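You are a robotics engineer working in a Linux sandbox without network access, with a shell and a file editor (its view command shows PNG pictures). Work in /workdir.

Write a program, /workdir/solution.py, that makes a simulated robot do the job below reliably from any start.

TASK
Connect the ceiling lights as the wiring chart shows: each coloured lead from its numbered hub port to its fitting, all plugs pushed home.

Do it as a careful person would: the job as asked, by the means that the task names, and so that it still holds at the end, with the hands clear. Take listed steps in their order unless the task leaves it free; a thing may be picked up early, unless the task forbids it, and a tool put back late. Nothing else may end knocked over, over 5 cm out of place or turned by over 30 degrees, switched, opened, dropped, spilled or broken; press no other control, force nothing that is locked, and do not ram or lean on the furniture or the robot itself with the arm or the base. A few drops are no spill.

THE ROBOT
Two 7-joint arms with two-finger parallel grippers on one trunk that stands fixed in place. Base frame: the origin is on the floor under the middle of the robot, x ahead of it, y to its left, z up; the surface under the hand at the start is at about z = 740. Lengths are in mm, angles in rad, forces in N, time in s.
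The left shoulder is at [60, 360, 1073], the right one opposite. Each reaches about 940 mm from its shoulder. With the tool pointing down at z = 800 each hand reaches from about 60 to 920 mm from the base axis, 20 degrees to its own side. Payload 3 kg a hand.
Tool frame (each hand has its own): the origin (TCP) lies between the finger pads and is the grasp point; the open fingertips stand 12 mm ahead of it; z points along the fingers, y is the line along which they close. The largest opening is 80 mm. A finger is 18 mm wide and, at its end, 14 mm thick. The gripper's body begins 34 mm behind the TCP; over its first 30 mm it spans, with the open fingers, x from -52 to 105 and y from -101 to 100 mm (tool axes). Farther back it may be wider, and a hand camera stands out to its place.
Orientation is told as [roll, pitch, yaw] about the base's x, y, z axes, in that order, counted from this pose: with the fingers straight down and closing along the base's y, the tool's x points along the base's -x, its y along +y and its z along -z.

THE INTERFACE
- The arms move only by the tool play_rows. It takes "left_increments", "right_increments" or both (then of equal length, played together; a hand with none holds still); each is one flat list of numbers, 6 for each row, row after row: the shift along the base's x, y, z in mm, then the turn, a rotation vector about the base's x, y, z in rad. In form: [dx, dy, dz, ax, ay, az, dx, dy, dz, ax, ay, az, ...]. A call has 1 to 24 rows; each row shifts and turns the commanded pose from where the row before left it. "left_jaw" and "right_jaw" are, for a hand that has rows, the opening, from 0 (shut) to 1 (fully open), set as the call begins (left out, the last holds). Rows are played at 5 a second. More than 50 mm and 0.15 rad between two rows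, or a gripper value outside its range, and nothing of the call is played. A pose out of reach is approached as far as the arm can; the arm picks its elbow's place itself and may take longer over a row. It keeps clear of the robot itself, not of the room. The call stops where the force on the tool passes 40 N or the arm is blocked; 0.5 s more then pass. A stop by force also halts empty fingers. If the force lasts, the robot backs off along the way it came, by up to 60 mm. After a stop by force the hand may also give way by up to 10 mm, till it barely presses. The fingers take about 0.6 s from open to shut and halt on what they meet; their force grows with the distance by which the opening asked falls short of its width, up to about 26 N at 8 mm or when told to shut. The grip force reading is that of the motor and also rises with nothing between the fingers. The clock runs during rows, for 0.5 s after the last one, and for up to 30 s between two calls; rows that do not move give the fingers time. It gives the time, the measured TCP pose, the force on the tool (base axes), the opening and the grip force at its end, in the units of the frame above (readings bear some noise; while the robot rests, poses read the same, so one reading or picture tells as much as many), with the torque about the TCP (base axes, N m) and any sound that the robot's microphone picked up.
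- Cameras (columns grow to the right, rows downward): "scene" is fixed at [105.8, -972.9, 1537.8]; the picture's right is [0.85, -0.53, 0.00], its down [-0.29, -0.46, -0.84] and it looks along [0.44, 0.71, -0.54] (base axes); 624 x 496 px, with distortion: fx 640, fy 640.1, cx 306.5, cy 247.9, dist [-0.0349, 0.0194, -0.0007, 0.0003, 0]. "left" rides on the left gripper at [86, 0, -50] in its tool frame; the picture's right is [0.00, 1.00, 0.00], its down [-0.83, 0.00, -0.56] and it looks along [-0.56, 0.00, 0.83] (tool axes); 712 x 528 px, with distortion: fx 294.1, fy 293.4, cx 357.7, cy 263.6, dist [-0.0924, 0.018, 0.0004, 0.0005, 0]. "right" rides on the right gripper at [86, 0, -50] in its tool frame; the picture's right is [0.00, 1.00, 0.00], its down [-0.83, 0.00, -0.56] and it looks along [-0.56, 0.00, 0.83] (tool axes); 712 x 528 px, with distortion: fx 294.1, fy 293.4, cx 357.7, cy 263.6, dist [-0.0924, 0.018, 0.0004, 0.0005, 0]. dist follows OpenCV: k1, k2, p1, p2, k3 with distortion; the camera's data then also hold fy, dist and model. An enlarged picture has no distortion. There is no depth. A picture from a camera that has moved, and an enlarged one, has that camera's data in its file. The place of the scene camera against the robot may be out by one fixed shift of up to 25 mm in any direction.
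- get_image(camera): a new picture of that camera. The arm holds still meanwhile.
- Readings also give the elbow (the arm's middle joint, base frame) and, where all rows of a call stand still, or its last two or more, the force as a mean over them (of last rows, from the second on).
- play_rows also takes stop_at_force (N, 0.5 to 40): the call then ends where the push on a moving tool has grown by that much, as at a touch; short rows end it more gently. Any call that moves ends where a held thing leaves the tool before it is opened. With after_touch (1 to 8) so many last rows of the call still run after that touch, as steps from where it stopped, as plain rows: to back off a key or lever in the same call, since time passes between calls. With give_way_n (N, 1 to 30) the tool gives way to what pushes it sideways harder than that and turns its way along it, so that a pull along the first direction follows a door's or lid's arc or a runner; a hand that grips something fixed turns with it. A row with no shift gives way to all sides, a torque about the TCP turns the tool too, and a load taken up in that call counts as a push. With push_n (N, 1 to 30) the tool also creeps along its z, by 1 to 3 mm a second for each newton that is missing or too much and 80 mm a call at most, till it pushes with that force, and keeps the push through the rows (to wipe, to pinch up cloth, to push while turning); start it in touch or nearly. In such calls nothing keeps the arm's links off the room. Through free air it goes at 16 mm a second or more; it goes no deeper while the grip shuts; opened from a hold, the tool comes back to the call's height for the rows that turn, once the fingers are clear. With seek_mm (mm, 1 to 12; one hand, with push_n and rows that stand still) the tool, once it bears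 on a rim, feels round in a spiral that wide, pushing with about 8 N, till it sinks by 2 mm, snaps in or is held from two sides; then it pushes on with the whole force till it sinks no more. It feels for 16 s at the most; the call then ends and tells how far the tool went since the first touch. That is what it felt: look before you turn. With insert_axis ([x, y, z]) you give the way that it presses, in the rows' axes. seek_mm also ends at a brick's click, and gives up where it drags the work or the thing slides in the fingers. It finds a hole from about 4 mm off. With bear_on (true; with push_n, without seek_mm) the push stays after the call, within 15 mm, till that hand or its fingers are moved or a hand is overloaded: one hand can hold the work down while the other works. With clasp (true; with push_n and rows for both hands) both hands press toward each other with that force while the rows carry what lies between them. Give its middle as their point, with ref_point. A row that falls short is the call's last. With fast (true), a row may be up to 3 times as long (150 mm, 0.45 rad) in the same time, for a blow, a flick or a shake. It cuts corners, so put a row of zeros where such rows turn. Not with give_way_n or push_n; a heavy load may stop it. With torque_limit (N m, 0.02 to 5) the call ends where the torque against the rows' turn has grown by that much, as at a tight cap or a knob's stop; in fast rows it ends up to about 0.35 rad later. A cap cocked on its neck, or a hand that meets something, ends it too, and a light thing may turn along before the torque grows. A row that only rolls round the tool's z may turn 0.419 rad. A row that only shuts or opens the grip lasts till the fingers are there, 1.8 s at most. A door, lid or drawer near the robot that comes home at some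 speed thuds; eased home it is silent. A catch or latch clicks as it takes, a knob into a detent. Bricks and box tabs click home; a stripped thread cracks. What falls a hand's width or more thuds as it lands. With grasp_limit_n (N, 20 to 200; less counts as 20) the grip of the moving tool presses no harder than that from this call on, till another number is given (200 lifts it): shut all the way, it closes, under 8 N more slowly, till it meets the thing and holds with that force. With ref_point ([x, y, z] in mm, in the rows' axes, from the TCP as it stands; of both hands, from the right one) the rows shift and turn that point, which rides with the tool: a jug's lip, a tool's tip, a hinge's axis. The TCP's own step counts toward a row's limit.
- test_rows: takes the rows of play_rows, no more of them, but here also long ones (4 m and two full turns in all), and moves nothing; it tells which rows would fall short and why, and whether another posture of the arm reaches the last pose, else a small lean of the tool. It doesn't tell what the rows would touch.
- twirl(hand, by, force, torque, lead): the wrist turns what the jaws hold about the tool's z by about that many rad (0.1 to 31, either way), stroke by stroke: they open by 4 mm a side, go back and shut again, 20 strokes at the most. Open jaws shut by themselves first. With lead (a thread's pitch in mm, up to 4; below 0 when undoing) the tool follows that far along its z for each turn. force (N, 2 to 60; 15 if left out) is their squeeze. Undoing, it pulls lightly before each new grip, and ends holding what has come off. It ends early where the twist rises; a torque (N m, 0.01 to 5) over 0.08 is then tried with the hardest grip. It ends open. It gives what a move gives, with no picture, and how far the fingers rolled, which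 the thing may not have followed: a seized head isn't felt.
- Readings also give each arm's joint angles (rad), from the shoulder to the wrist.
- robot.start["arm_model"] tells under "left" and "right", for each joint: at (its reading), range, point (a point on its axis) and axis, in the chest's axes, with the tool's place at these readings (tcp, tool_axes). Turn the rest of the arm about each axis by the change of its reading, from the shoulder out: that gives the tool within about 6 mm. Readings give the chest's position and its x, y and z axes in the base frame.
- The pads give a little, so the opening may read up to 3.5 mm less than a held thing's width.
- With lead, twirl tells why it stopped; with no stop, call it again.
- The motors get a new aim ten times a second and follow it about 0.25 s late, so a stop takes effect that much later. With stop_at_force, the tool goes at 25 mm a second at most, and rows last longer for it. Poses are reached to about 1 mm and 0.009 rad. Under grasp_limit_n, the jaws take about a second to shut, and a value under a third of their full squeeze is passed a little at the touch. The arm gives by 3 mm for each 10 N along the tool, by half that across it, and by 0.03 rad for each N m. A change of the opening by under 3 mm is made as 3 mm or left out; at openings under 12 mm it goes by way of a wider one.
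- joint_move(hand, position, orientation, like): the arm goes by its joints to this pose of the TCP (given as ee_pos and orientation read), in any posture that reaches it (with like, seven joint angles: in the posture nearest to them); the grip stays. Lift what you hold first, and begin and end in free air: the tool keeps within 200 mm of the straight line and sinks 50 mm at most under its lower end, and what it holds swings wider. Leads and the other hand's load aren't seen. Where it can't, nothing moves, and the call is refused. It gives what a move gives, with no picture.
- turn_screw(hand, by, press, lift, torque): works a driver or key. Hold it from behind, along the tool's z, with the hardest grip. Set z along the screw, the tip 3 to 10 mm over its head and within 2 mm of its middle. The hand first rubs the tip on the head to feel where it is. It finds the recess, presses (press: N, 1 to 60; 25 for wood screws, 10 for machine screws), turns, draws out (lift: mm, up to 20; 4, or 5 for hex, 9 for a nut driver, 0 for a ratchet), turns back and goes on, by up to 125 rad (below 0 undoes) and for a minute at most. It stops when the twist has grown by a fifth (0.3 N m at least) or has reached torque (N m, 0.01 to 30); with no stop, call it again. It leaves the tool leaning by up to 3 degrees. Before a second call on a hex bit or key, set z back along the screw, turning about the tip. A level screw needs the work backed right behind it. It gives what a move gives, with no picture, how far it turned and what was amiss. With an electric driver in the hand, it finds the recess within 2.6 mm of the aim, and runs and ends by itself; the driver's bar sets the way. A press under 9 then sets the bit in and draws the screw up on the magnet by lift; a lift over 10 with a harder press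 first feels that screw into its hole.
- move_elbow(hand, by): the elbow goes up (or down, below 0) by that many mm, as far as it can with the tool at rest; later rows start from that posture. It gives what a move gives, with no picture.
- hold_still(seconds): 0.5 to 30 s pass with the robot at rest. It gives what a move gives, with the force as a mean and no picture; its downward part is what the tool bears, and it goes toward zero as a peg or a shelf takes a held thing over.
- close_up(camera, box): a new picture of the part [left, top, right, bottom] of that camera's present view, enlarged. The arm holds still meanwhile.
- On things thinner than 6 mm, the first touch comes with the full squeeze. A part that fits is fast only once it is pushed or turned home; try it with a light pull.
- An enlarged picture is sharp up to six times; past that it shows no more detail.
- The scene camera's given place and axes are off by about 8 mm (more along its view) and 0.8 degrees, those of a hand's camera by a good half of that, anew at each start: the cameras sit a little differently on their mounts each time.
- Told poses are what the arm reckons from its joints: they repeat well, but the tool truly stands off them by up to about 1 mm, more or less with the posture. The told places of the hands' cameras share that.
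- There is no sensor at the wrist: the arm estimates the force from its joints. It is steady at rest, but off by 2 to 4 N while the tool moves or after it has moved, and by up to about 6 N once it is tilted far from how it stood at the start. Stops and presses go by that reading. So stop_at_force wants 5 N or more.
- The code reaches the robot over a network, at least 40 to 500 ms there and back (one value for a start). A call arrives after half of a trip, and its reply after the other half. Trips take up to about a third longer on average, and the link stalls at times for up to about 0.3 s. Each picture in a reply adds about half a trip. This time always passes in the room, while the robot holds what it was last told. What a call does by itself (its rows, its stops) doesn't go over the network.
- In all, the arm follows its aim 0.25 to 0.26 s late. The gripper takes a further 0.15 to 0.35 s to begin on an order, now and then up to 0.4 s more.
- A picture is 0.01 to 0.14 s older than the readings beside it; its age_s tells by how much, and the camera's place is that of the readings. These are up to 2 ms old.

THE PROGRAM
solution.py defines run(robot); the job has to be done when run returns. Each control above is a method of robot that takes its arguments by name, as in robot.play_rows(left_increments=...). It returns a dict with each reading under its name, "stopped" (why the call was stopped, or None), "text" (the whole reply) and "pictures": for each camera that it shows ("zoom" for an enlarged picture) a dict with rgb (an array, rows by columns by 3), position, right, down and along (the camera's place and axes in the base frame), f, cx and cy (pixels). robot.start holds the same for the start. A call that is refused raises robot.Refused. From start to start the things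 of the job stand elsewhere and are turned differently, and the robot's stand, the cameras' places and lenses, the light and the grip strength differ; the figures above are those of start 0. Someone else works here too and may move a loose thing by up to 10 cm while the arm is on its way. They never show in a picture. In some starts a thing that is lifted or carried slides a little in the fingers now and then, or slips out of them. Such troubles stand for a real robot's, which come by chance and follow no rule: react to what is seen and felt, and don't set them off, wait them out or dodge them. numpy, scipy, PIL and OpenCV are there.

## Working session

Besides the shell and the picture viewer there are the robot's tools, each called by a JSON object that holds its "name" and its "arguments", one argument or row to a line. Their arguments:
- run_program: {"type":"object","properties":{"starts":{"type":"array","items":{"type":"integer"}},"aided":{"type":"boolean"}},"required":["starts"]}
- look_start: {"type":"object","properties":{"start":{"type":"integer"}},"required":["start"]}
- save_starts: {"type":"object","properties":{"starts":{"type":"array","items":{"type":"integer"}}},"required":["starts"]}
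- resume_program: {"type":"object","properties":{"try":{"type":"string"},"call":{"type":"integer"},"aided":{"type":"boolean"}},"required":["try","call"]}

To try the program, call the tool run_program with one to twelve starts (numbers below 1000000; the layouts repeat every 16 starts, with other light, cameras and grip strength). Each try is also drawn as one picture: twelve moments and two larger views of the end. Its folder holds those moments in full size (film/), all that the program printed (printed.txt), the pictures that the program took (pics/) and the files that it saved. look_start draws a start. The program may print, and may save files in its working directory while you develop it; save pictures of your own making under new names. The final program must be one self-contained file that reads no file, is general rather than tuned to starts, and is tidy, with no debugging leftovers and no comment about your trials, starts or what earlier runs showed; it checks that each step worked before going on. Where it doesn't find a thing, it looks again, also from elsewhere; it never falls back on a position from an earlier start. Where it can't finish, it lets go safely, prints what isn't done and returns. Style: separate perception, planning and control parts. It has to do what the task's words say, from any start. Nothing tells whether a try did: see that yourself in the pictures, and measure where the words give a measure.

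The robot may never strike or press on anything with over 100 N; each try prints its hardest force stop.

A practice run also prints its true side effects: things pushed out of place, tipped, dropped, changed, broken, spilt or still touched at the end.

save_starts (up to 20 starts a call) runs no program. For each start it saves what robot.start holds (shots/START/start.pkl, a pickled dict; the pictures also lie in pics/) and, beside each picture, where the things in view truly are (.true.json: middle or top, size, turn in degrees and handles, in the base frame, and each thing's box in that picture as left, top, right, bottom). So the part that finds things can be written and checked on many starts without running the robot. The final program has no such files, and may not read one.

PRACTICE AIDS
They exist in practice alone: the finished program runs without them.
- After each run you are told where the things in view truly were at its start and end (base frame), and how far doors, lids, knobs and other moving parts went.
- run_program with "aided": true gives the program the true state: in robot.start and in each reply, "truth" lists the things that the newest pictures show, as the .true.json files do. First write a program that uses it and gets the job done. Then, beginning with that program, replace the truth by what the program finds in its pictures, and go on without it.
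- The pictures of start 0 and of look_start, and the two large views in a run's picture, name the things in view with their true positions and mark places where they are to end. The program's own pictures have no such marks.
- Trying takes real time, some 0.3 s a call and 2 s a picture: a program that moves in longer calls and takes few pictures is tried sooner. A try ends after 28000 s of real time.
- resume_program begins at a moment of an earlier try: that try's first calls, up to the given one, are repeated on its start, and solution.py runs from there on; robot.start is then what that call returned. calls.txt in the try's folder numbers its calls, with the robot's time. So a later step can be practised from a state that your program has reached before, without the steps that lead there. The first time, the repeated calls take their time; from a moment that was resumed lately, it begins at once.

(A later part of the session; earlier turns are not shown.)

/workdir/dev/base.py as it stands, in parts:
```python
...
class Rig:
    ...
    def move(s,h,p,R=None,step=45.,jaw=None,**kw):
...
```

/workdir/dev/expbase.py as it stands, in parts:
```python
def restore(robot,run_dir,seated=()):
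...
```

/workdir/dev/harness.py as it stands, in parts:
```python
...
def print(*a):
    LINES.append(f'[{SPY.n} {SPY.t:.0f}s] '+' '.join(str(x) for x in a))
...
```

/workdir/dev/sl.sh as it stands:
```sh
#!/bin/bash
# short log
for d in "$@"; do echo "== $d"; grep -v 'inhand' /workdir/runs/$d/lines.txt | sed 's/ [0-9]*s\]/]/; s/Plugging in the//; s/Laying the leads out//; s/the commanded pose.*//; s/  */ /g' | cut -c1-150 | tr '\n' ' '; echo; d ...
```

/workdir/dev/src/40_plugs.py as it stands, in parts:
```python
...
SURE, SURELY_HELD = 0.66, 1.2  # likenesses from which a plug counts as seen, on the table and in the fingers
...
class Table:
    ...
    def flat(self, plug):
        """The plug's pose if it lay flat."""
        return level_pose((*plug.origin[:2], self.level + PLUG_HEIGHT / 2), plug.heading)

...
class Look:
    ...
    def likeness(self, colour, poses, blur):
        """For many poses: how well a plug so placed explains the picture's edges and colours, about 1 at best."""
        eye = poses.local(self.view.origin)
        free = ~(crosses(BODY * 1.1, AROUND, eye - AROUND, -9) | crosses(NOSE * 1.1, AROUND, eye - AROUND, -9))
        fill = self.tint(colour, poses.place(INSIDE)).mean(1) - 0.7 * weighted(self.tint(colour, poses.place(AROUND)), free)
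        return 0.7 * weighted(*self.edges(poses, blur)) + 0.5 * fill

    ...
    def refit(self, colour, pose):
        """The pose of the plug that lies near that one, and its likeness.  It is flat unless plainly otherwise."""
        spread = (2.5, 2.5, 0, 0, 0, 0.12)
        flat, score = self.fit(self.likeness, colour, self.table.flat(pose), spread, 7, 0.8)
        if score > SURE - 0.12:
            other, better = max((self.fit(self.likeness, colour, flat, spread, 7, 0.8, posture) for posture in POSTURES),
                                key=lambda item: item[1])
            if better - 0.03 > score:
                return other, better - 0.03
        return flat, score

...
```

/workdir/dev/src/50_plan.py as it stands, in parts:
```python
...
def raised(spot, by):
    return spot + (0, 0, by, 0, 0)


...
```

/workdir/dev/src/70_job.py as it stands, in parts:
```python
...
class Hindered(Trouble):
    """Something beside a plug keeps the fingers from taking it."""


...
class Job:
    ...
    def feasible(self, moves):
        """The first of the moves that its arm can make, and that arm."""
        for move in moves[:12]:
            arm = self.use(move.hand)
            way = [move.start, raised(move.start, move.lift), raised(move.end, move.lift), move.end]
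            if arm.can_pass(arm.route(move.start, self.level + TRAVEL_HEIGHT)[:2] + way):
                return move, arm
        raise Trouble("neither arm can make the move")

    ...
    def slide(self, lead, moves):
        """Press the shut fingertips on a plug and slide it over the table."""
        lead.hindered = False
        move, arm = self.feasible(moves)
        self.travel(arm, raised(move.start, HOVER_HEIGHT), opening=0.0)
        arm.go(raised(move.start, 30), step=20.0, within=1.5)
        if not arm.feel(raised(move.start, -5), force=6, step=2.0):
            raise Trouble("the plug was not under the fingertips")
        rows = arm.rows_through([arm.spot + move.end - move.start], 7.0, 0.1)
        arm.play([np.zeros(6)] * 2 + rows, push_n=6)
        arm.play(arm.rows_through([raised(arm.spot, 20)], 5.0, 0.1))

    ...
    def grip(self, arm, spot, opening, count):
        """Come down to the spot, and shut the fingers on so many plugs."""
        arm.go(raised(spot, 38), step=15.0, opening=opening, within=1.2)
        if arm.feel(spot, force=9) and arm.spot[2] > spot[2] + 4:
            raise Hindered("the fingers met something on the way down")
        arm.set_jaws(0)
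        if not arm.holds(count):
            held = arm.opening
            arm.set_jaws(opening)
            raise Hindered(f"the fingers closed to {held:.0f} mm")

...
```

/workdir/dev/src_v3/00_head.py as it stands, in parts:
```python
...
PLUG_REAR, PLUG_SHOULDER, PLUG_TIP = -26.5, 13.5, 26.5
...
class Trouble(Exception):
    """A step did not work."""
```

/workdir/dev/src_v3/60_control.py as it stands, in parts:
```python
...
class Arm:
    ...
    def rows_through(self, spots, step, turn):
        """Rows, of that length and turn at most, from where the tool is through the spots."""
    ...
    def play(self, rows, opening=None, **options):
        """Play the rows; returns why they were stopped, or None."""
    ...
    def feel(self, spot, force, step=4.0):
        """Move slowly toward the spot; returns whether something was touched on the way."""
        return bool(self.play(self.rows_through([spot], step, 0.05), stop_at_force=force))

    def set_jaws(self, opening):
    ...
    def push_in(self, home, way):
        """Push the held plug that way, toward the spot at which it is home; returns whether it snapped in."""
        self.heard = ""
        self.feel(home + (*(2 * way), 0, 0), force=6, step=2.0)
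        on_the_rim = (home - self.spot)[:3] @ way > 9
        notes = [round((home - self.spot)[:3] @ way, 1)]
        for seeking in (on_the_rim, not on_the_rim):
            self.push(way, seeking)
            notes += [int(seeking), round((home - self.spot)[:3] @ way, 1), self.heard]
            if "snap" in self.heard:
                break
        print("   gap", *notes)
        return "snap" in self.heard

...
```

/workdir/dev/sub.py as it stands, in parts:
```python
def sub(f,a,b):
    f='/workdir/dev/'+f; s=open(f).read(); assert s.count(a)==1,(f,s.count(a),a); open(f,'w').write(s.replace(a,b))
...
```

View /workdir/v/m.png

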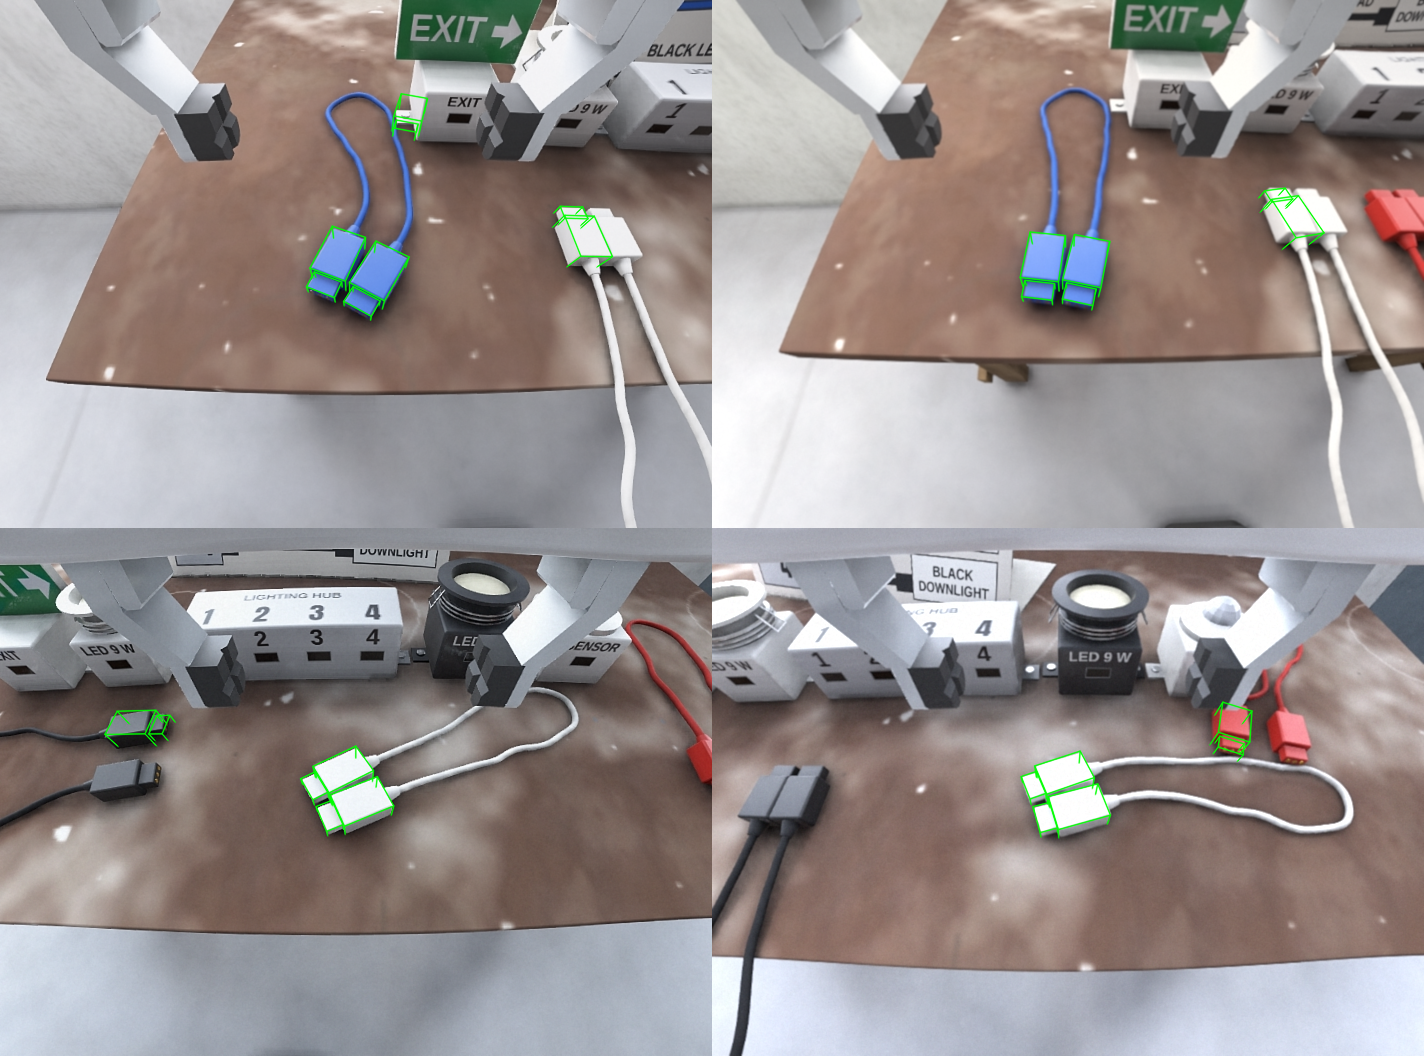

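```bash
cd /workdir/dev; rm -rf src_v4; cp -r src src_v4; cat > t3.py <<'E'
from sub import *
sub('src/40_plugs.py','''        """The pose of the plug that lies near that one, and its likeness.  It is flat unless plainly otherwise."""''',
'''        """The pose of the plug that lies near that one, and its likeness.  It is flat unless plainly seen not to be."""''')
sub('src/40_plugs.py','''        if score > SURE - 0.12:
''','''        if score > SURE - 0.12 and np.linalg.norm(flat.origin - self.aim) < 120:
''')
sub('src/60_control.py','''        """Move slowly toward the spot; returns whether something was touched on the way."""
        return bool(self.play(self.rows_through([spot], step, 0.05), stop_at_force=force))
''','''        """Move slowly toward the spot until something is touched; returns by how much the tool fell short."""
        way = (spot - self.spot)[:3]
        self.play(self.rows_through([spot], step, 0.05), stop_at_force=force)
        return (spot - self.spot)[:3] @ way / max(np.linalg.norm(way), 1)
''')
sub('src/60_control.py','''        self.feel(home + (*(2 * way), 0, 0), force=6, step=2.0)
        on_the_rim = (home - self.spot)[:3] @ way > 9
''','''        on_the_rim = self.feel(home + (*(2 * way), 0, 0), force=6, step=2.0) > PLUG_TIP - PLUG_SHOULDER + 1.5
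''')
sub('src/70_job.py','''        if not arm.feel(raised(move.start, -5), force=6, step=2.0):''','''        if arm.feel(raised(move.start, -6), force=6, step=2.0) < 2:''')
sub('src/70_job.py','''        if arm.feel(spot, force=9) and arm.spot[2] > spot[2] + 4:''','''        if arm.feel(spot, force=9) > 4:''')
sub('src/70_job.py','''raise Trouble("neither arm can make the move")''','''raise Hindered("neither arm can make the move")''')
sub('src/70_job.py','''"""Something beside a plug keeps the fingers from taking it."""''','''"""A plug cannot be taken as it lies."""''')
E
python t3.py; ./build.sh; cat > e.py <<'E'
def experiment(robot):
    job,L=restore(robot,'029_start43',set())
    print(1)
E
grep -n 'insert\|gap\|check' ../runs/029_start43/lines.txt | tail -14
```

```text
1592 solution.py
29:[301 689s] insert black the black downlight [700.29, -258.77, 760.19, 2.54, -0.45]
31:[315 717s]    gap 9.8 1 -1.8 snap
33:[331 752s] insert white port 1 [642.35, 103.29, 760.19, -3.22, -0.45]
35:[344 785s]    gap 13.3 1 -0.1 snap
36:[350 796s] insert white the white downlight [660.07, 183.02, 760.19, -2.88, -0.45]
38:[363 824s]    gap 14.2 1 1.5 snap
39:[369 835s] check the exit sign -0.4
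40:[371 837s] check the white downlight -1.3
41:[373 839s] check port 1 -0.7
42:[375 841s] check port 2 -1.3
43:[378 849s] check port 3 -0.4
44:[380 851s] check port 4 -1.7
45:[382 853s] check the black downlight -1.7
46:[384 855s] check the presence sensor -1.0
```

{"name": "run_program", "arguments": {
  "starts": [55,57,58,63],
  "aided": true
}}

```text
start 55: the program ran to its end; ended at 888 s after 429 calls; force stops 0; side effects: none; picture: runs/030_start55/film.png
truly, at the start (base frame, mm): white lead middle [618.0, -297.0, 744.0]; white plug middle [667.0, -151.0, 749.0], turned -8.0 degrees; white plug middle [610.0, -143.0, 749.0], turned -8.0 degrees; red lead middle [780.0, -379.0, 744.0]; red plug middle [716.0, -250.0, 749.0], turned 85.0 degrees; red plug middle [711.0, -308.0, 749.0], turned 85.0 degrees; blue lead middle [783.0, 407.0, 744.0]; blue plug middle [644.0, 471.0, 749.0], turned 75.0 degrees; blue plug middle [629.0, 415.0, 749.0], turned 75.0 degrees; black lead middle [712.0, 164.0, 744.0]; black plug middle [639.0, 29.0, 749.0], turned 162.0 degrees; black plug middle [694.0, 11.0, 749.0], turned 162.0 degrees
truly, at the end (base frame, mm): white lead middle [611.0, 131.0, 755.0]; white plug middle [761.0, 78.0, 770.0], turned -91.0 degrees; white plug middle [761.0, 182.0, 770.0], turned -90.0 degrees; red lead middle [705.0, 140.0, 761.0]; red plug middle [761.0, 26.0, 770.0], turned -90.0 degrees; red plug middle [761.0, 296.0, 770.0], turned -86.0 degrees; blue lead middle [627.0, -162.0, 758.0]; blue plug middle [761.0, -297.0, 770.0], turned -90.0 degrees; blue plug middle [761.0, -26.0, 770.0], turned -90.0 degrees; black lead middle [612.0, -122.0, 754.0]; black plug middle [761.0, -182.0, 770.0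], turned -90.0 degrees; black plug middle [761.0, -78.0, 770.0], turned -90.0 degrees
cpu 120 seated 8 troubles 1 BAD ['red the exit sign']

start 57: the program ran to its end; ended at 420 s after 389 calls; force stops 0; side effects: none; picture: runs/030_start57/film.png
truly, at the start (base frame, mm): white lead middle [660.0, -302.0, 744.0]; white plug middle [668.0, -144.0, 749.0], turned 21.0 degrees; white plug middle [614.0, -165.0, 749.0], turned 21.0 degrees; red lead middle [846.0, -401.0, 744.0]; red plug middle [726.0, -308.0, 749.0], turned 77.0 degrees; red plug middle [716.0, -365.0, 749.0], turned 79.0 degrees; blue lead middle [795.0, 373.0, 744.0]; blue plug middle [674.0, 417.0, 749.0], turned 55.0 degrees; blue plug middle [640.0, 370.0, 749.0], turned 55.0 degrees; black lead middle [621.0, 253.0, 744.0]; black plug middle [669.0, 107.0, 749.0], turned -151.0 degrees; black plug middle [720.0, 135.0, 749.0], turned -151.0 degrees
truly, at the end (base frame, mm): white lead middle [510.0, 228.0, 737.0]; white plug middle [652.0, 178.0, 749.0], turned -89.0 degrees; white plug middle [651.0, 206.0, 749.0], turned -90.0 degrees; red lead middle [846.0, -415.0, 744.0]; red plug middle [718.0, -340.0, 749.0], turned 83.0 degrees; red plug middle [713.0, -380.0, 749.0], turned 77.0 degrees; blue lead middle [795.0, 373.0, 744.0]; blue plug middle [674.0, 417.0, 749.0], turned 55.0 degrees; blue plug middle [640.0, 370.0, 749.0], turned 55.0 degrees; black lead middle [503.0, -192.0, 735.0]; black plug middle [652.0, -208.0, 749.0], turned -89.0 degrees; black plug middle [653.0, -180.0, 749.0], turned -91.0 degrees
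cpu 45 seated 0 troubles 104 BAD ['white port 1', 'white the white downlight', 'red port 2', 'red the exit sign', 'blue port 3', 'blue the presence sensor', 'black port 4', 'black the black downlight']

start 58: the program ran to its end; ended at 996 s after 479 calls; force stops 0; side effects: none; picture: runs/030_start58/film.png
truly, at the start (base frame, mm): white lead middle [667.0, -258.0, 744.0]; white plug middle [727.0, -114.0, 749.0], turned -7.0 degrees; white plug middle [670.0, -107.0, 749.0], turned -7.0 degrees; red lead middle [798.0, -471.0, 744.0]; red plug middle [675.0, -380.0, 749.0], turned 64.0 degrees; red plug middle [650.0, -432.0, 749.0], turned 64.0 degrees; blue lead middle [799.0, 382.0, 745.0]; blue plug middle [711.0, 316.0, 749.0], turned 97.0 degrees; blue plug middle [718.0, 258.0, 749.0], turned 97.0 degrees; black lead middle [663.0, 251.0, 744.0]; black plug middle [611.0, 134.0, 749.0], turned 141.0 degrees; black plug middle [656.0, 97.0, 749.0], turned 141.0 degrees
truly, at the end (base frame, mm): white lead middle [611.0, 134.0, 754.0]; white plug middle [761.0, 79.0, 770.0], turned -92.0 degrees; white plug middle [761.0, 182.0, 770.0], turned -90.0 degrees; red lead middle [626.0, 164.0, 758.0]; red plug middle [761.0, 26.0, 770.0], turned -91.0 degrees; red plug middle [761.0, 297.0, 770.0], turned -90.0 degrees; blue lead middle [647.0, -182.0, 756.0]; blue plug middle [761.0, -297.0, 770.0], turned -91.0 degrees; blue plug middle [761.0, -26.0, 770.0], turned -89.0 degrees; black lead middle [627.0, -176.0, 754.0]; black plug middle [761.0, -182.0, 770.0], turned -90.0 degrees; black plug middle [761.0, -78.0, 769.0], turned -90.0 degrees
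cpu 139 seated 8 troubles 1 ALL HOME

start 63: the program ran to its end; ended at 788 s after 376 calls; force stops 0; side effects: none; picture: runs/030_start63/film.png
truly, at the start (base frame, mm): white lead middle [749.0, -217.0, 744.0]; white plug middle [744.0, -60.0, 749.0], turned 37.0 degrees; white plug middle [698.0, -96.0, 749.0], turned 38.0 degrees; red lead middle [844.0, -371.0, 744.0]; red plug middle [691.0, -407.0, 749.0], turned 128.0 degrees; red plug middle [727.0, -453.0, 749.0], turned 128.0 degrees; blue lead middle [812.0, 375.0, 744.0]; blue plug middle [684.0, 428.0, 749.0], turned 60.0 degrees; blue plug middle [655.0, 378.0, 749.0], turned 60.0 degrees; black lead middle [640.0, 262.0, 744.0]; black plug middle [592.0, 117.0, 749.0], turned 175.0 degrees; black plug middle [650.0, 112.0, 749.0], turned 175.0 degrees
truly, at the end (base frame, mm): white lead middle [619.0, 165.0, 753.0]; white plug middle [761.0, 78.0, 770.0], turned -90.0 degrees; white plug middle [761.0, 182.0, 770.0], turned -90.0 degrees; red lead middle [629.0, 174.0, 757.0]; red plug middle [761.0, 26.0, 770.0], turned -91.0 degrees; red plug middle [761.0, 297.0, 770.0], turned -90.0 degrees; blue lead middle [631.0, -174.0, 758.0]; blue plug middle [761.0, -297.0, 770.0], turned -91.0 degrees; blue plug middle [761.0, -26.0, 770.0], turned -90.0 degrees; black lead middle [614.0, -118.0, 753.0]; black plug middle [761.0, -182.0, 770.0], turned -90.0 degrees; black plug middle [761.0, -78.0, 770.0], turned -90.0 degrees
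cpu 101 seated 8 troubles 0 ALL HOME
```

```bash
cd /workdir; ls; ls runs | tail -20; dev/sl.sh 030_start57 | cut -c1-3500 | head -80
```

```text
dev
pics
runs
shots
solution.py
start0
v
026_start33
027_start33
028_start34
028_start35
028_start36
028_start37
028_start38
028_start39
028_start40
028_start41
029_start43
029_start44
029_start45
029_start46
029_start49
029_start65
030_start55
030_start57
030_start58
030_start63
== 030_start57
[36] gather black [667.59, 113.45, 770.1, 0.0, 0.0] [-9. 7.] [45] gather black [722.28, 141.29, 772.22, 0.0, 0.3] [-31. -7.] [54] carry black to [653. 82. 750.] [72] gather white [611.4, -172.47, 770.1, 0.0, 0.0] [25. 9.] [82] carry white to [653. 192. 750.] [100] carry black to [ 652. -193. 750.] [117] gather red [722.51, -366.78, 770.1, 0.52, 0.0] [-8. -7.] [126] gather red [735.21, -304.35, 773.08, 3.14, -0.6] [-10. -33.] [140] Laying out the red lead: the right arm cannot get there [144] Laying out the red lead: the right arm cannot get there [151] Laying out the red lead: the right arm cannot get there [156] Laying out the red lead: the right arm cannot get there [160] Laying out the red lead: the right arm cannot get there [167] Laying out the red lead: the right arm cannot get there [172] Laying out the red lead: the right arm cannot get there [176] Laying out the red lead: the right arm cannot get there [183] Laying out the red lead: the right arm cannot get there [187] Laying out the red lead: the right arm cannot get there [191] Laying out the red lead: the right arm cannot get there [197] Laying out the red lead: row 1 steps farther than a row can; nothing moved [201] Laying out the red lead: row 1 steps farther than a row can; nothing moved [205] Laying out the red lead: the right arm cannot get there [207] Laying out the blue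 lead: row 1 steps farther than a row can; nothing moved [209] Laying out the blue lead: row 1 steps farther than a row can; nothing moved [211] Laying out the blue lead: row 1 steps farther than a row can; nothing moved [213] Laying out the blue lead: row 1 steps farther than a row can; nothing moved [215] Laying out the blue lead: row 1 steps farther than a row can; nothing moved [217] Laying out the blue lead: row 1 steps farther than a row can; nothing moved [219] Laying out the blue lead: row 1 steps farther than a row can; nothing moved [221] Laying out the blue lead: row 1 steps farther than a row can; nothing moved [223] Laying out the blue lead: row 1 steps farther than a row can; nothing moved [225] Laying out the blue lead: row 1 steps farther than a row can; nothing moved [227] Laying out the blue lead: row 1 steps farther than a row can; nothing moved [229] Laying out the blue lead: row 1 steps farther than a row can; nothing moved [231] Laying out the blue lead: row 1 steps farther than a row can; nothing moved [233] Laying out the blue lead: row 1 steps farther than a row can; nothing moved [235] Laying out the blue lead: row 1 steps farther than a row can; nothing moved [237] Laying out the blue lead: row 1 steps farther than a row can; nothing moved [239] red lead: row 1 steps farther than a row can; nothing moved [241] red lead: row 1 steps farther than a row can; nothing moved [245] red lead: the right arm cannot get there [247] red lead: row 1 steps farther than a row can; nothing moved [249] red lead: row 1 steps farther than a row can; nothing moved [251] red lead: row 1 steps farther than a row can; nothing moved [253] red lead: row 1 steps farther than a row can; nothing moved [255] red lead: row 1 steps farther than a row can; nothing moved [257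] red lead: row 1 steps farther than a row can; nothing moved [259] red lead: row 1 steps farther than a row can; nothing moved [261] red lead: row 1 steps farther than a row can; nothing moved [263] red lead: row 1 steps farther than a row can; nothing moved [265] red lead: row 1 steps farther than a row can; nothing moved [267] red lead
```

```bash
cd /workdir/dev; cat src/00_head.py src/10_geometry.py src/50_plan.py
```

```text
"""Connect the ceiling lights as the wiring chart shows.

Lengths are in mm and angles in rad, in the robot's base frame.  A heading is
the direction of a plug's nose, counted from the base's x axis.
"""
import heapq
import itertools
from collections import Counter
from contextlib import contextmanager
from dataclasses import dataclass, field

import cv2
import numpy as np
from PIL import Image, ImageDraw, ImageFont
from scipy.optimize import least_squares, linear_sum_assignment
from scipy.spatial.distance import cdist
from scipy.spatial.transform import Rotation

HANDS = ("left", "right")
SIDE = {"left": 1, "right": -1}
UP = np.array([0.0, 0.0, 1.0])

# The parts.  A plug's frame: origin in the middle of its length, x along its nose, z up.
PLUG_WIDTH, PLUG_HEIGHT = 28.0, 18.0
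PLUG_REAR, PLUG_SHOULDER, PLUG_TIP = -26.5, 13.5, 26.5
SOCKET_WIDTH, SOCKET_HEIGHT, SOCKET_LEVEL = 22.5, 10.5, 30.0
NOMINAL_TABLE = 740.0


class Trouble(Exception):
    """A step did not work."""


# ======================================================================
# Geometry
# ======================================================================

TOOL_DOWN = np.diag([-1.0, 1.0, -1.0])


def turned(axes, angles):
    return Rotation.from_euler(axes, angles).as_matrix()


def wrapped(angle):
    return (angle + np.pi) % (2 * np.pi) - np.pi


def along(heading):
    return np.array([np.cos(heading), np.sin(heading), 0.0])


def grid(*axes):
    return np.stack(np.meshgrid(*axes, indexing="ij"), -1).astype(float)


def lattice(*blocks):
    """One list of points from blocks that each give their x, y and z values."""
    return np.vstack([grid(*block).reshape(-1, 3) for block in blocks]).astype(np.float32)


@dataclass(eq=False)
class Pose:
    """A frame: its origin and its axes, as columns."""
    origin: np.ndarray
    axes: np.ndarray

    def __matmul__(self, other):
        return Pose(self.place(other.origin), self.axes @ other.axes)

    def place(self, points):
        return np.asarray(points) @ self.axes.T + self.origin

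    def inverse(self):
        return Pose(-self.origin @ self.axes, self.axes.T)

    def shifted(self, by):
        return Pose(self.origin + by, self.axes)

    @property
    def heading(self):
        return np.arctan2(self.axes[1, 0], self.axes[0, 0])

    @property
    def pitch(self):
        return np.arcsin(self.axes[2, 0])


@dataclass
class Poses:
    """Many frames at once."""
    origins: np.ndarray
    axes: np.ndarray

    def __matmul__(self, other):
        return Poses(self.origins + self.axes @ other.origin, self.axes @ other.axes)

    def place(self, points):
        return points @ self.axes.transpose(0, 2, 1) + self.origins[:, None]

    def local(self, point):
        return ((point - self.origins)[:, None] @ self.axes).astype(np.float32)


def level_pose(origin, heading):
    return Pose(np.array(origin, float), turned("z", heading))


def tool_pose(origin, yaw=0.0, tilt=0.0):
    """The tool pointing down, its camera looking along yaw, its fingers tilted that way."""
    return Pose(np.array(origin, float), turned("yz", [-tilt, yaw]) @ TOOL_DOWN)


def values_at(image, pixels, outside=0):
    return cv2.remap(image, pixels.astype(np.float32), None, cv2.INTER_LINEAR, borderValue=(outside,) * 4)


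class View:
    """A picture with its camera, corrected by the mount's error (turn and shift, camera axes) and its colour cast."""

    def __init__(self, picture, mount=np.zeros(6), cast=np.zeros(3)):
        self.rgb = np.ascontiguousarray(picture["rgb"])
        self.tones = np.log(self.rgb.astype(np.float32) + 8) - np.float32(cast)
        told = Rotation.from_matrix(np.array([picture["right"], picture["down"], picture["along"]]).T)
        self.origin = np.array(picture["position"], float) + told.apply(mount[3:])
        self.axes = (told * Rotation.from_rotvec(mount[:3])).as_matrix()
        self.focal = np.array([picture["f"], picture.get("fy", picture["f"])], float)
        self.centre = np.array([picture["cx"], picture["cy"]], float)
        self.lens = np.array(picture.get("dist", np.zeros(5)), float)

    def project(self, points):
        """Pixels of the points; those behind the camera or far aside land outside the picture."""
        local = (np.asarray(points, float) - self.origin) @ self.axes
        depth = np.maximum(local[..., 2], 1e-3)
        x, y = np.clip(local[..., 0] / depth, -2.2, 2.2), np.clip(local[..., 1] / depth, -2.2, 2.2)
        k1, k2, p1, p2, k3 = self.lens
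        r = x * x + y * y
        radial = 1 + r * (k1 + r * (k2 + r * k3))
        bent = [x * radial + 2 * p1 * x * y + p2 * (r + 2 * x * x),
                y * radial + p1 * (r + 2 * y * y) + 2 * p2 * x * y]
        return np.stack(bent, -1) * self.focal + self.centre

    def local_rays(self, pixels):
        matrix = np.array([[self.focal[0], 0, self.centre[0]], [0, self.focal[1], self.centre[1]], [0, 0, 1]])
        flat = cv2.undistortPointsIter(np.asarray(pixels, float).reshape(-1, 1, 2), matrix, self.lens,
                                       None, None, (3, 30, 1e-6)).reshape(-1, 2)
        rays = np.c_[flat, np.ones(len(flat))]
        return rays / np.linalg.norm(rays, axis=1, keepdims=True)

    def sample(self, image, points, outside=np.nan):
        """The image's values at a sheet of points."""
        return values_at(image, self.project(points), outside)

    def unhidden(self):
        """Mask of the pixels that the open gripper does not cover."""
        rows, columns = np.indices(self.rgb.shape[:2])
        x, y = (columns - self.centre[0]) / self.focal[0], (rows - self.centre[1]) / self.focal[1]
        return (y < 0.24) | ((abs(x) < 0.26) & (y < 0.68))


# ======================================================================
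# Planning
# ======================================================================
# A spot is a pose of the tool, given as x, y, z, yaw and tilt (see tool_pose); its yaw is not wrapped.

SHOULDER, REACH, WRIST_RANGE = np.array([60.0, 360.0]), 790.0, (-3.95, 2.2)
CABLE_LENGTH = 420.0
CORD = np.array([(BOOT[0, 0] - 25, -4.0, -9.0), (BOOT[0, 0], 4.0, 3.0)])  # the stiff start of a cable
LANE_DEPTH, LANE_STEP = 122.0, 55.0  # from the sockets to the plugs laid out, and from one lane to the next
OWN_LANES = (-3.5, -1.5, 1.5, 3.5)  # in steps from the middle of the hub


@dataclass(eq=False)
class Lead:
    colour: str
    sockets: dict  # name -> pose, the hub's port first
    loose: list = field(default_factory=list)  # poses of the plugs that lie on the table, as last seen
    seated: set = field(default_factory=set)  # names of the sockets that hold a plug of it
    slid: list = field(default_factory=list)  # (from, to) of the slides since it was last lifted
    hindered: bool = False  # whether something kept the fingers from taking it just now
    mishaps: int = 0

    @property
    def port(self):
        return next(iter(self.sockets.values()))

    @property
    def span(self):
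        port, fitting = self.sockets.values()
        return np.linalg.norm(port.origin - fitting.origin)

    def ends(self):
        return self.loose + [home_pose(self.sockets[name]) for name in self.seated]

    def open_sockets(self):
        return [name for name in self.sockets if name not in self.seated]

    def take_from(self, sightings):
        """Note where the loose plugs lie, if all are among the sightings; returns whether they are."""
        poses = [pose for pose, _, colour in sightings if colour == self.colour]
        complete = len(poses) >= len(self.open_sockets())
        if complete:
            self.loose = poses[:len(self.open_sockets())]
        return complete

    def has_slid(self, plug, shift):
        """Whether much the same slide was tried before; the cable may well undo it again."""
        return any(np.linalg.norm(plug.origin - start) < 6 and np.linalg.norm(plug.origin + shift - end) < 22
                   for start, end in self.slid)

    def next_socket(self):
        """The farther socket comes first: that spreads the springy cable, so the other plug is not dragged along."""
        return max(self.open_sockets(),
                   key=lambda name: np.linalg.norm(self.sockets[name].origin - middle(self.loose).origin))

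    def plug_for(self, name):
        """The loose plug that gets to that socket without crossing the other.

        A plug with its nose in the air goes to the port, though: only the low hub leaves room for its grasp.
        """
        side = np.sign(self.sockets[name].origin[1] - middle(self.sockets.values()).origin[1])
        low = 1 if self.sockets[name] is self.port else -1
        return max(self.loose, key=lambda plug: side * plug.origin @ middle(self.loose).axes[:, 1] + 400 * low * plug.pitch)


@dataclass(eq=False)
class Move:
    """What one hand is to do: come down at start with that opening, and go to the end at that height."""
    hand: str
    start: np.ndarray
    end: np.ndarray
    opening: float = 0.0
    lift: float = 0.0


def best_first(options):
    return [option for cost, option in sorted(options, key=lambda item: item[0]) if cost < np.inf]


def home_pose(socket, gap=0.0):
    """The pose of a plug whose shoulder is that far from the socket."""
    return socket @ level_pose((-PLUG_SHOULDER - gap, 0, 0), 0)


def spot_pose(spot):
    return tool_pose(spot[:3], *spot[3:])


def spot_of(pose, yaw):
    """The tool's pose as the spot whose yaw is nearest to that one."""
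    yaw = yaw + wrapped(np.arctan2(-pose.axes[0, 1], pose.axes[1, 1]) - yaw)
    return np.array([*pose.origin, yaw, np.arctan2(pose.axes[:, 2] @ along(yaw), -pose.axes[2, 2])])


def raised(spot, by):
    return spot + (0, 0, by, 0, 0)


def astride(plug, back, lean, half_turns, skew=0.0, spare=4.0):
    """The spot for taking a plug so far behind its middle, the fingers leaning toward its nose.

    The fingertips stay so much over its underside.  With an odd number of half turns the camera is on the nose's side.
    """
    rise = spare - PLUG_HEIGHT / 2 + 12 * np.cos(lean) + 9 * abs(np.sin(lean))
    return np.array([*plug.place((-back, 0, rise)), plug.heading + half_turns * np.pi + skew,
                     (lean + plug.pitch) * (-1) ** half_turns])


def opening_for(count, skew=0.0):
    return 80.0 if count == 2 else PLUG_WIDTH / np.cos(skew) + 24 * abs(np.tan(skew)) + 11


def middle(plugs):
    """One level pose for plugs that lie side by side."""
    nose = sum(plug.axes[:, 0] for plug in plugs)
    return level_pose(np.mean([plug.origin for plug in plugs], axis=0), np.arctan2(nose[1], nose[0]))


def side_by_side(lane, apart):
    return [lane @ level_pose((0, side * apart / 2, 0), 0) for side in (-1, 1)]


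def block(x, y, z, step=10):
    return grid(*(np.linspace(a, b, 1 + int(np.ceil(abs(b - a) / step))) for a, b in (x, y, z))).reshape(-1, 3)


def are_gathered(plugs):
    """Whether the open fingers fit round both plugs."""
    first, second = (middle(plugs).inverse() @ plug for plug in plugs)
    apart, skew = abs(first.origin - second.origin), abs(first.heading - second.heading)
    return apart[1] + PLUG_WIDTH + 16 * skew < 72.5 and apart[0] < 17 and skew < 0.45


def outline(plugs):
    """Points, seen from above, on two plugs and along the likely course of their cable."""
    share = np.linspace(0, 1, 40)[:, None]
    weights = np.hstack([(1 - share) ** 3, 3 * share * (1 - share) ** 2, 3 * share ** 2 * (1 - share), share ** 3])
    for reach in range(40, 400, 10):
        first, second = (plug.place([(PLUG_REAR, 0, 0), (PLUG_REAR - reach, 0, 0)]) for plug in plugs)
        cable = weights @ np.vstack([first, second[::-1]])
        if np.linalg.norm(np.diff(cable, axis=0), axis=1).sum() > CABLE_LENGTH:
            break
    bodies = [plug.place(grid((-20, -7, 7, 22), (-11, 11), (0,)).reshape(-1, 3)) for plug in plugs]
    return np.vstack(bodies + [cable])[:, :2]


GRIPPER_BODY = np.vstack([
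    block((-22, 22), (-101, 101), (-34, -34), 15), block((-30, 30), (-101, 101), (-46, -46), 15),
    block((-30, 30), (-101, 101), (-70, -100), 30), block((-52, -28), (-21, 21), (-46, -86), 14),
    block((30, 77), (-15, 15), (-55, -55), 15), block((77, 111), (-14, 14), (-48, -82), 17)])
FINGER = np.vstack([block((-9, 9), (0, 14), (-6, 12)), block((-10, 10), (6, 20), (-16, -16)),
                    block((-10, 10), (12, 26), (-28, -28))])
PLUG_POINTS = np.vstack([block(*box.T, step=14) for box in (BODY, NOSE, BOOT)])


def gripper_points(spot, opening):
    finger = FINGER + (0, opening / 2, 0)
    return spot_pose(spot).place(np.vstack([GRIPPER_BODY, finger, finger * (1, -1, 1)]))


def plug_boxes(plugs):
    return [(plug, box) for plug in plugs for box in (BODY, NOSE, BOOT, CORD)]


def distances(points, boxes):
    """From each point to the nearest of the (pose, corners) boxes; negative inside."""
    nearest = np.full(len(points), 100.0)
    for pose, (low, high) in boxes:
        local = (points - pose.origin) @ pose.axes
        out = np.maximum(low - local, local - high)
        nearest = np.minimum(nearest, np.linalg.norm(np.maximum(out, 0), axis=1) + np.minimum(out.max(1), 0))
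    return nearest


def clearance(points, boxes):
    centre = points.mean(0)
    reach = np.linalg.norm(points - centre, axis=1).max() + 30
    near = [(pose, box) for pose, box in boxes
            if np.linalg.norm(pose.place(box.mean(0)) - centre) < reach + np.linalg.norm(box[1] - box[0]) / 2]
    return distances(points, near).min()


def strain(hand, spot):
    """0 for an easy spot, more toward the end of the arm's reach or its wrist's range, infinite beyond."""
    out = spot[:2] - SHOULDER * (1, SIDE[hand])
    twist = spot[3] - np.arctan2(out[1], out[0])
    outward = spot[4] * np.cos(twist)
    spare_reach = REACH + 150 * min(outward, 0) + 30 * np.clip(outward, 0, 0.3) - np.linalg.norm(out)
    spare_twist = min(SIDE[hand] * twist - WRIST_RANGE[0], WRIST_RANGE[1] - SIDE[hand] * twist)
    if spare_reach < 0 or spare_twist < 0:
        return np.inf
    return max(0, 1 - spare_reach / 60) + max(0, 1 - spare_twist / 0.5)


def by_either_hand(cost, start, end, *details):
    """The (cost, move) pairs of the hands that can go from start to end."""
    costs = {hand: cost + strain(hand, start) + strain(hand, end) for hand in HANDS}
    return [(costs[hand], Move(hand, start, end, *details)) for hand in HANDS if costs[hand] < np.inf]


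class Bench:
    """What is known of the work, and the choices that follow from it."""

    def __init__(self, table, sockets, board, wiring):
        self.table = table
        self.leads = [Lead(colour, {f"port {port}": sockets[port], f"the {fitting}": sockets[fitting]})
                      for colour, (port, fitting) in wiring.items()]
        self.row = middle([sockets[port] for port in PORTS]).shifted(-SOCKET_LEVEL * UP)
        self.fixtures = [(board, np.array([(-12, -240, -150), (150, 240, 200)]))]
        for name, socket in sockets.items():
            shapes = [(0, 28, 64)] if name in PORTS else [(-2, 44, 90), (40, 54, 105)]
            self.fixtures += [(socket, np.array([(front, -wide, -SOCKET_LEVEL), (90, wide, high - SOCKET_LEVEL)]))
                              for front, wide, high in shapes]

    # ---- Room

    def seated(self):
        return [home_pose(lead.sockets[name]) for lead in self.leads for name in lead.seated]

    def loose(self, but=()):
        return [plug for lead in self.leads for plug in lead.loose if plug not in but]

    def obstacles(self, but=()):
        return self.fixtures + plug_boxes(self.seated() + self.loose(but))

    def screens(self):
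        """The things that stand in front of the table in a picture."""
        return self.fixtures + [(plug, BODY * 1.2) for plug in self.seated()]

    def has_room(self, plug, but, margin):
        return plug.origin[0] > self.table.front + 60 and clearance(plug.place(PLUG_POINTS), self.obstacles(but)) >= margin

    def gripper_fits(self, spot, opening, obstacles, margin):
        return (spot_pose(spot).place(GRIPPER_BODY)[:, 2].min() > self.table.level + 14
                and clearance(gripper_points(spot, opening), obstacles) >= margin)

    # ---- Lanes: each lead is laid out, noses toward the sockets, near its port

    def lane(self, offset):
        return self.row @ level_pose((-LANE_DEPTH, offset, PLUG_HEIGHT / 2), 0)

    def own_offset(self, lead):
        ports = sorted(self.leads, key=lambda other: other.port.origin[1])
        return OWN_LANES[ports.index(lead)] * LANE_STEP

    def is_laid_out(self, lead):
        lane = self.lane(self.own_offset(lead)).inverse()
        return all((abs((lane @ plug).origin[:2]) < 50).all() and abs((lane @ plug).heading) < 0.6
                   for plug in lead.loose)

    def next_carry(self, leads):
        """The first (lead, lane) of the shortest series of carries that lays these leads out, or (None, None)."""
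        offsets = np.arange(-8.5, 9) * LANE_STEP
        lanes = [self.lane(offset) for offset in offsets]
        rooms = [outline(side_by_side(lane, 70)) for lane in lanes]
        goals = [int(abs(offsets - self.own_offset(lead)).argmin()) for lead in leads]
        done = [self.is_laid_out(lead) for lead in leads]
        blocked = [{k for k, room in enumerate(rooms) if cdist(room, outline(lead.loose)).min() < 12} for lead in leads]

        def place(index, lane):
            """Where that lead is when in that lane, and the hands that reach it there."""
            origin = middle(leads[index].loose).origin if lane is None else lanes[lane].origin
            spot = np.array([min(origin[0], lanes[0].origin[0]) - 7, origin[1], 0, 0, 0])
            return origin, {hand for hand in HANDS if strain(hand, spot) < np.inf}

        def left_to_do(state):
            return sum(lane != goal and not (lane is None and ready) for lane, goal, ready in zip(state, goals, done))

        places = {key: place(*key) for key in itertools.product(range(len(leads)), [None, *range(len(lanes))])}
        ticket = itertools.count()
        queue, visited = [(0, 0, 0, (None,) * len(leads), None)], set()
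        while queue:
            _, _, cost, state, first = heapq.heappop(queue)
            if not left_to_do(state):
                return first or (None, None)
            if state in visited:
                continue
            visited.add(state)
            for index, lane in itertools.product(range(len(state)), range(len(lanes))):
                (here, near), (there, far) = places[index, state[index]], places[index, lane]
                taken = any(lane in blocked[other] if at is None else abs(at - lane) < 2
                            for other, at in enumerate(state) if other != index)
                if near & far and not taken and lane != state[index]:
                    after = state[:index] + (lane,) + state[index + 1:]
                    spent = cost + 1 + np.linalg.norm(there - here) / 2000
                    heapq.heappush(queue, (spent + 1.2 * left_to_do(after), next(ticket), spent, after,
                                           first or (leads[index], lanes[lane])))
        return None, None

    # ---- Ways to move plugs, best first

    def grasps(self, pose, count, obstacles, margin):
        """Spots at which a hand can take so many plugs, whose middle is at that pose."""
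        spots = (astride(pose, 7 + 8 * lean, lean, half_turns)
                 for lean, half_turns in itertools.product((0, 0.25, -0.25, 0.5, -0.5), range(-2, 3)))
        return [spot for spot in spots
                if by_either_hand(0, spot, spot) and self.gripper_fits(spot, opening_for(count), obstacles, margin)]

    def carries(self, plugs, pose, goal, margin):
        """Ways to take the plugs, whose middle is at that pose, and set them down at the goal."""
        options = []
        for start in self.grasps(pose, len(plugs), self.obstacles(plugs), margin):
            for turn in wrapped(goal.heading - pose.heading) + 2 * np.pi * np.arange(-1, 2):
                end = np.array([*(goal @ pose.inverse()).place(start[:3])[:2], start[2], start[3] + turn, start[4]])
                if abs(turn) < 4.3 and self.gripper_fits(end, opening_for(len(plugs)), self.fixtures, margin):
                    loop_inward = max(0, -np.cos(pose.heading + np.linspace(0, turn, 20)).min()) ** 2
                    options += by_either_hand(abs(turn) / 4 + 2 * abs(start[4]) + 2 * loop_inward, start, end,
                                              opening_for(len(plugs)), 135 + 65 * (loop_inward > 0.2))
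        return best_first(options)

    def carries_toward(self, plug, socket):
        """Ways to take one plug to the free place that is nearest to the socket."""
        places = [self.row @ level_pose((-depth, offset, PLUG_HEIGHT / 2), 0)
                  for depth in (LANE_DEPTH, LANE_DEPTH + 40) for offset in np.arange(-400, 401, 25)]
        for place in sorted(places, key=lambda place: np.linalg.norm(place.origin - socket.origin)):
            moves = self.has_room(place, [plug], 25) and self.carries([plug], plug, place, 3)
            if moves:
                return moves
        return []

    def insertions(self, plug, socket, obstacles, margin):
        """Ways to take the plug and push it into the socket.  Closing fingers turn a skew plug straight.

        A plug with its nose in the air is taken high and steeply, or the gripper would press on its arched cable.
        """
        leans, spare = ((0, 0.25, 0.45), 8.0) if plug.pitch > 0.1 else ((0.45, 0.65), 4.0)
        options = []
        for half_turns, lean, back in itertools.product((-1, 1), leans, (15, 22)):
            end = astride(home_pose(socket), back, lean, half_turns, 0, spare)
            if not self.gripper_fits(end, PLUG_WIDTH, self.fixtures, 3):
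                continue
            for whole_turns, skew in itertools.product((-1, 0, 1), (0, 0.25, -0.25, 0.5, -0.5)):
                start = astride(plug, back, lean, half_turns + 2 * whole_turns, skew, spare)
                opening, lift = opening_for(1, skew), min(100, 30 + 0.3 * abs(end[1] - start[1]))
                ways = by_either_hand(6 * abs(skew) + 3 * lean + back / 20, start, end, opening, lift)
                if ways and abs(end[3] - start[3]) < 1.9 and self.gripper_fits(start, opening, obstacles, margin):
                    options += ways
        return best_first(options)

    def slides(self, plug, shift):
        """Ways to press the shut fingertips on the plug and slide it by that much, if its path is free."""
        touching = min(clearance(plug.place(PLUG_POINTS), self.obstacles([plug])), 1) - 1.5
        if not all(self.has_room(plug.shifted(share * shift), [plug], touching) for share in np.linspace(0.2, 1, 5)):
            return []
        fixed, loose, options = self.fixtures + plug_boxes(self.seated()), plug_boxes(self.loose([plug])), []
        flat = self.table.flat(plug)
        touch = flat.place((BODY[:, 0].mean(), 0, PLUG_HEIGHT / 2))
        for yaw, tilt, aside in itertools.product(np.pi / 6 * np.arange(-7, 8), (0, 0.3, -0.3, -0.6), (0, -6, 6)):
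            tip = tool_pose((0, 0, 0), yaw, tilt).place((9 * np.sign(tilt), 0, 12))
            start = np.array([*(touch + aside * flat.axes[:, 1] - tip), yaw, tilt])
            end = start + (*shift[:2], 0, 0, 0)
            points = np.vstack([gripper_points(spot, 0) for spot in (start, (start + end) / 2, end)])
            if by_either_hand(0, start, end) and clearance(points, fixed) >= 5:
                crowding = max(0, 7 - clearance(points, loose))
                options += by_either_hand(crowding + 4 * abs(tilt) + abs(yaw) / 4 + abs(aside) / 20, start, end)
        return best_first(options)

    def freeing_slides(self, lead, plug, ways_to_take):
        """The shortest new slide, of the plug or of one beside it, after which there are ways to take the plug.

        A slide along the cable tends to spring back, so it counts as longer.
        """
        near = [other for other in self.loose() if np.linalg.norm(other.origin - plug.origin) < 70]
        ways = itertools.product([plug] if lead.hindered else near, range(14, 160, 12), np.pi / 8 * np.arange(16))
        for moved, shift in best_first((length * (1 + 1.5 * abs(np.cos(direction))) + 5 * (moved is not plug),
                                        (moved, length * along(moved.heading + direction)))
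                                       for moved, length, direction in ways):
            there = moved.shifted(shift)
            if any(np.linalg.norm(there.origin - end) < 22 for _, end in lead.slid) or not self.has_room(there, [moved], 5):
                continue
            taken, others = (there, []) if moved is plug else (plug, [there])
            if ways_to_take(taken, self.obstacles([plug, moved]) + plug_boxes(others)):
                moves = self.slides(moved, shift)
                if moves:
                    lead.slid.append((moved.origin, there.origin))
                    return moves
        return []

    def gathering_slides(self, lead, goal):
        """The next slide toward having both plugs side by side where the fingers can take them together."""
        pair = self.table.flat(middle(lead.loose))
        plugs = sorted(lead.loose, key=lambda plug: (pair.inverse() @ plug).origin[1])
        apart = PLUG_WIDTH + 3
        centres = [self.table.flat(plug).origin + side * apart / 2 * pair.axes[:, 1] for plug, side in zip(plugs, (1, -1))]
        centres += list(pair.origin + grid(np.arange(-140, 81, 10), np.arange(-100, 101, 20), [0]).reshape(-1, 3))
        options = []
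        for centre in centres:
            pose = Pose(centre, pair.axes)
            shifts = [(place.origin - plug.origin) * (1, 1, 0) for place, plug in zip(side_by_side(pose, apart), plugs)]
            needed = [(plug, shift) for plug, shift in zip(plugs, shifts) if np.linalg.norm(shift) > 3]
            options.append((sum(40 + np.linalg.norm(shift) for _, shift in needed), (pose, needed)))
        for pose, needed in best_first(options):
            if (not any(lead.has_slid(*slide) for slide in needed)
                    and all(self.has_room(place, plugs, 4) for place in side_by_side(pose, apart))
                    and self.carries(plugs, pose, goal, 9)):
                for plug, shift in sorted(needed, key=lambda item: np.linalg.norm(item[1])):
                    moves = self.slides(plug, shift)
                    if moves:
                        lead.slid.append((plug.origin, plug.origin + shift))
                        return moves
        return []
```

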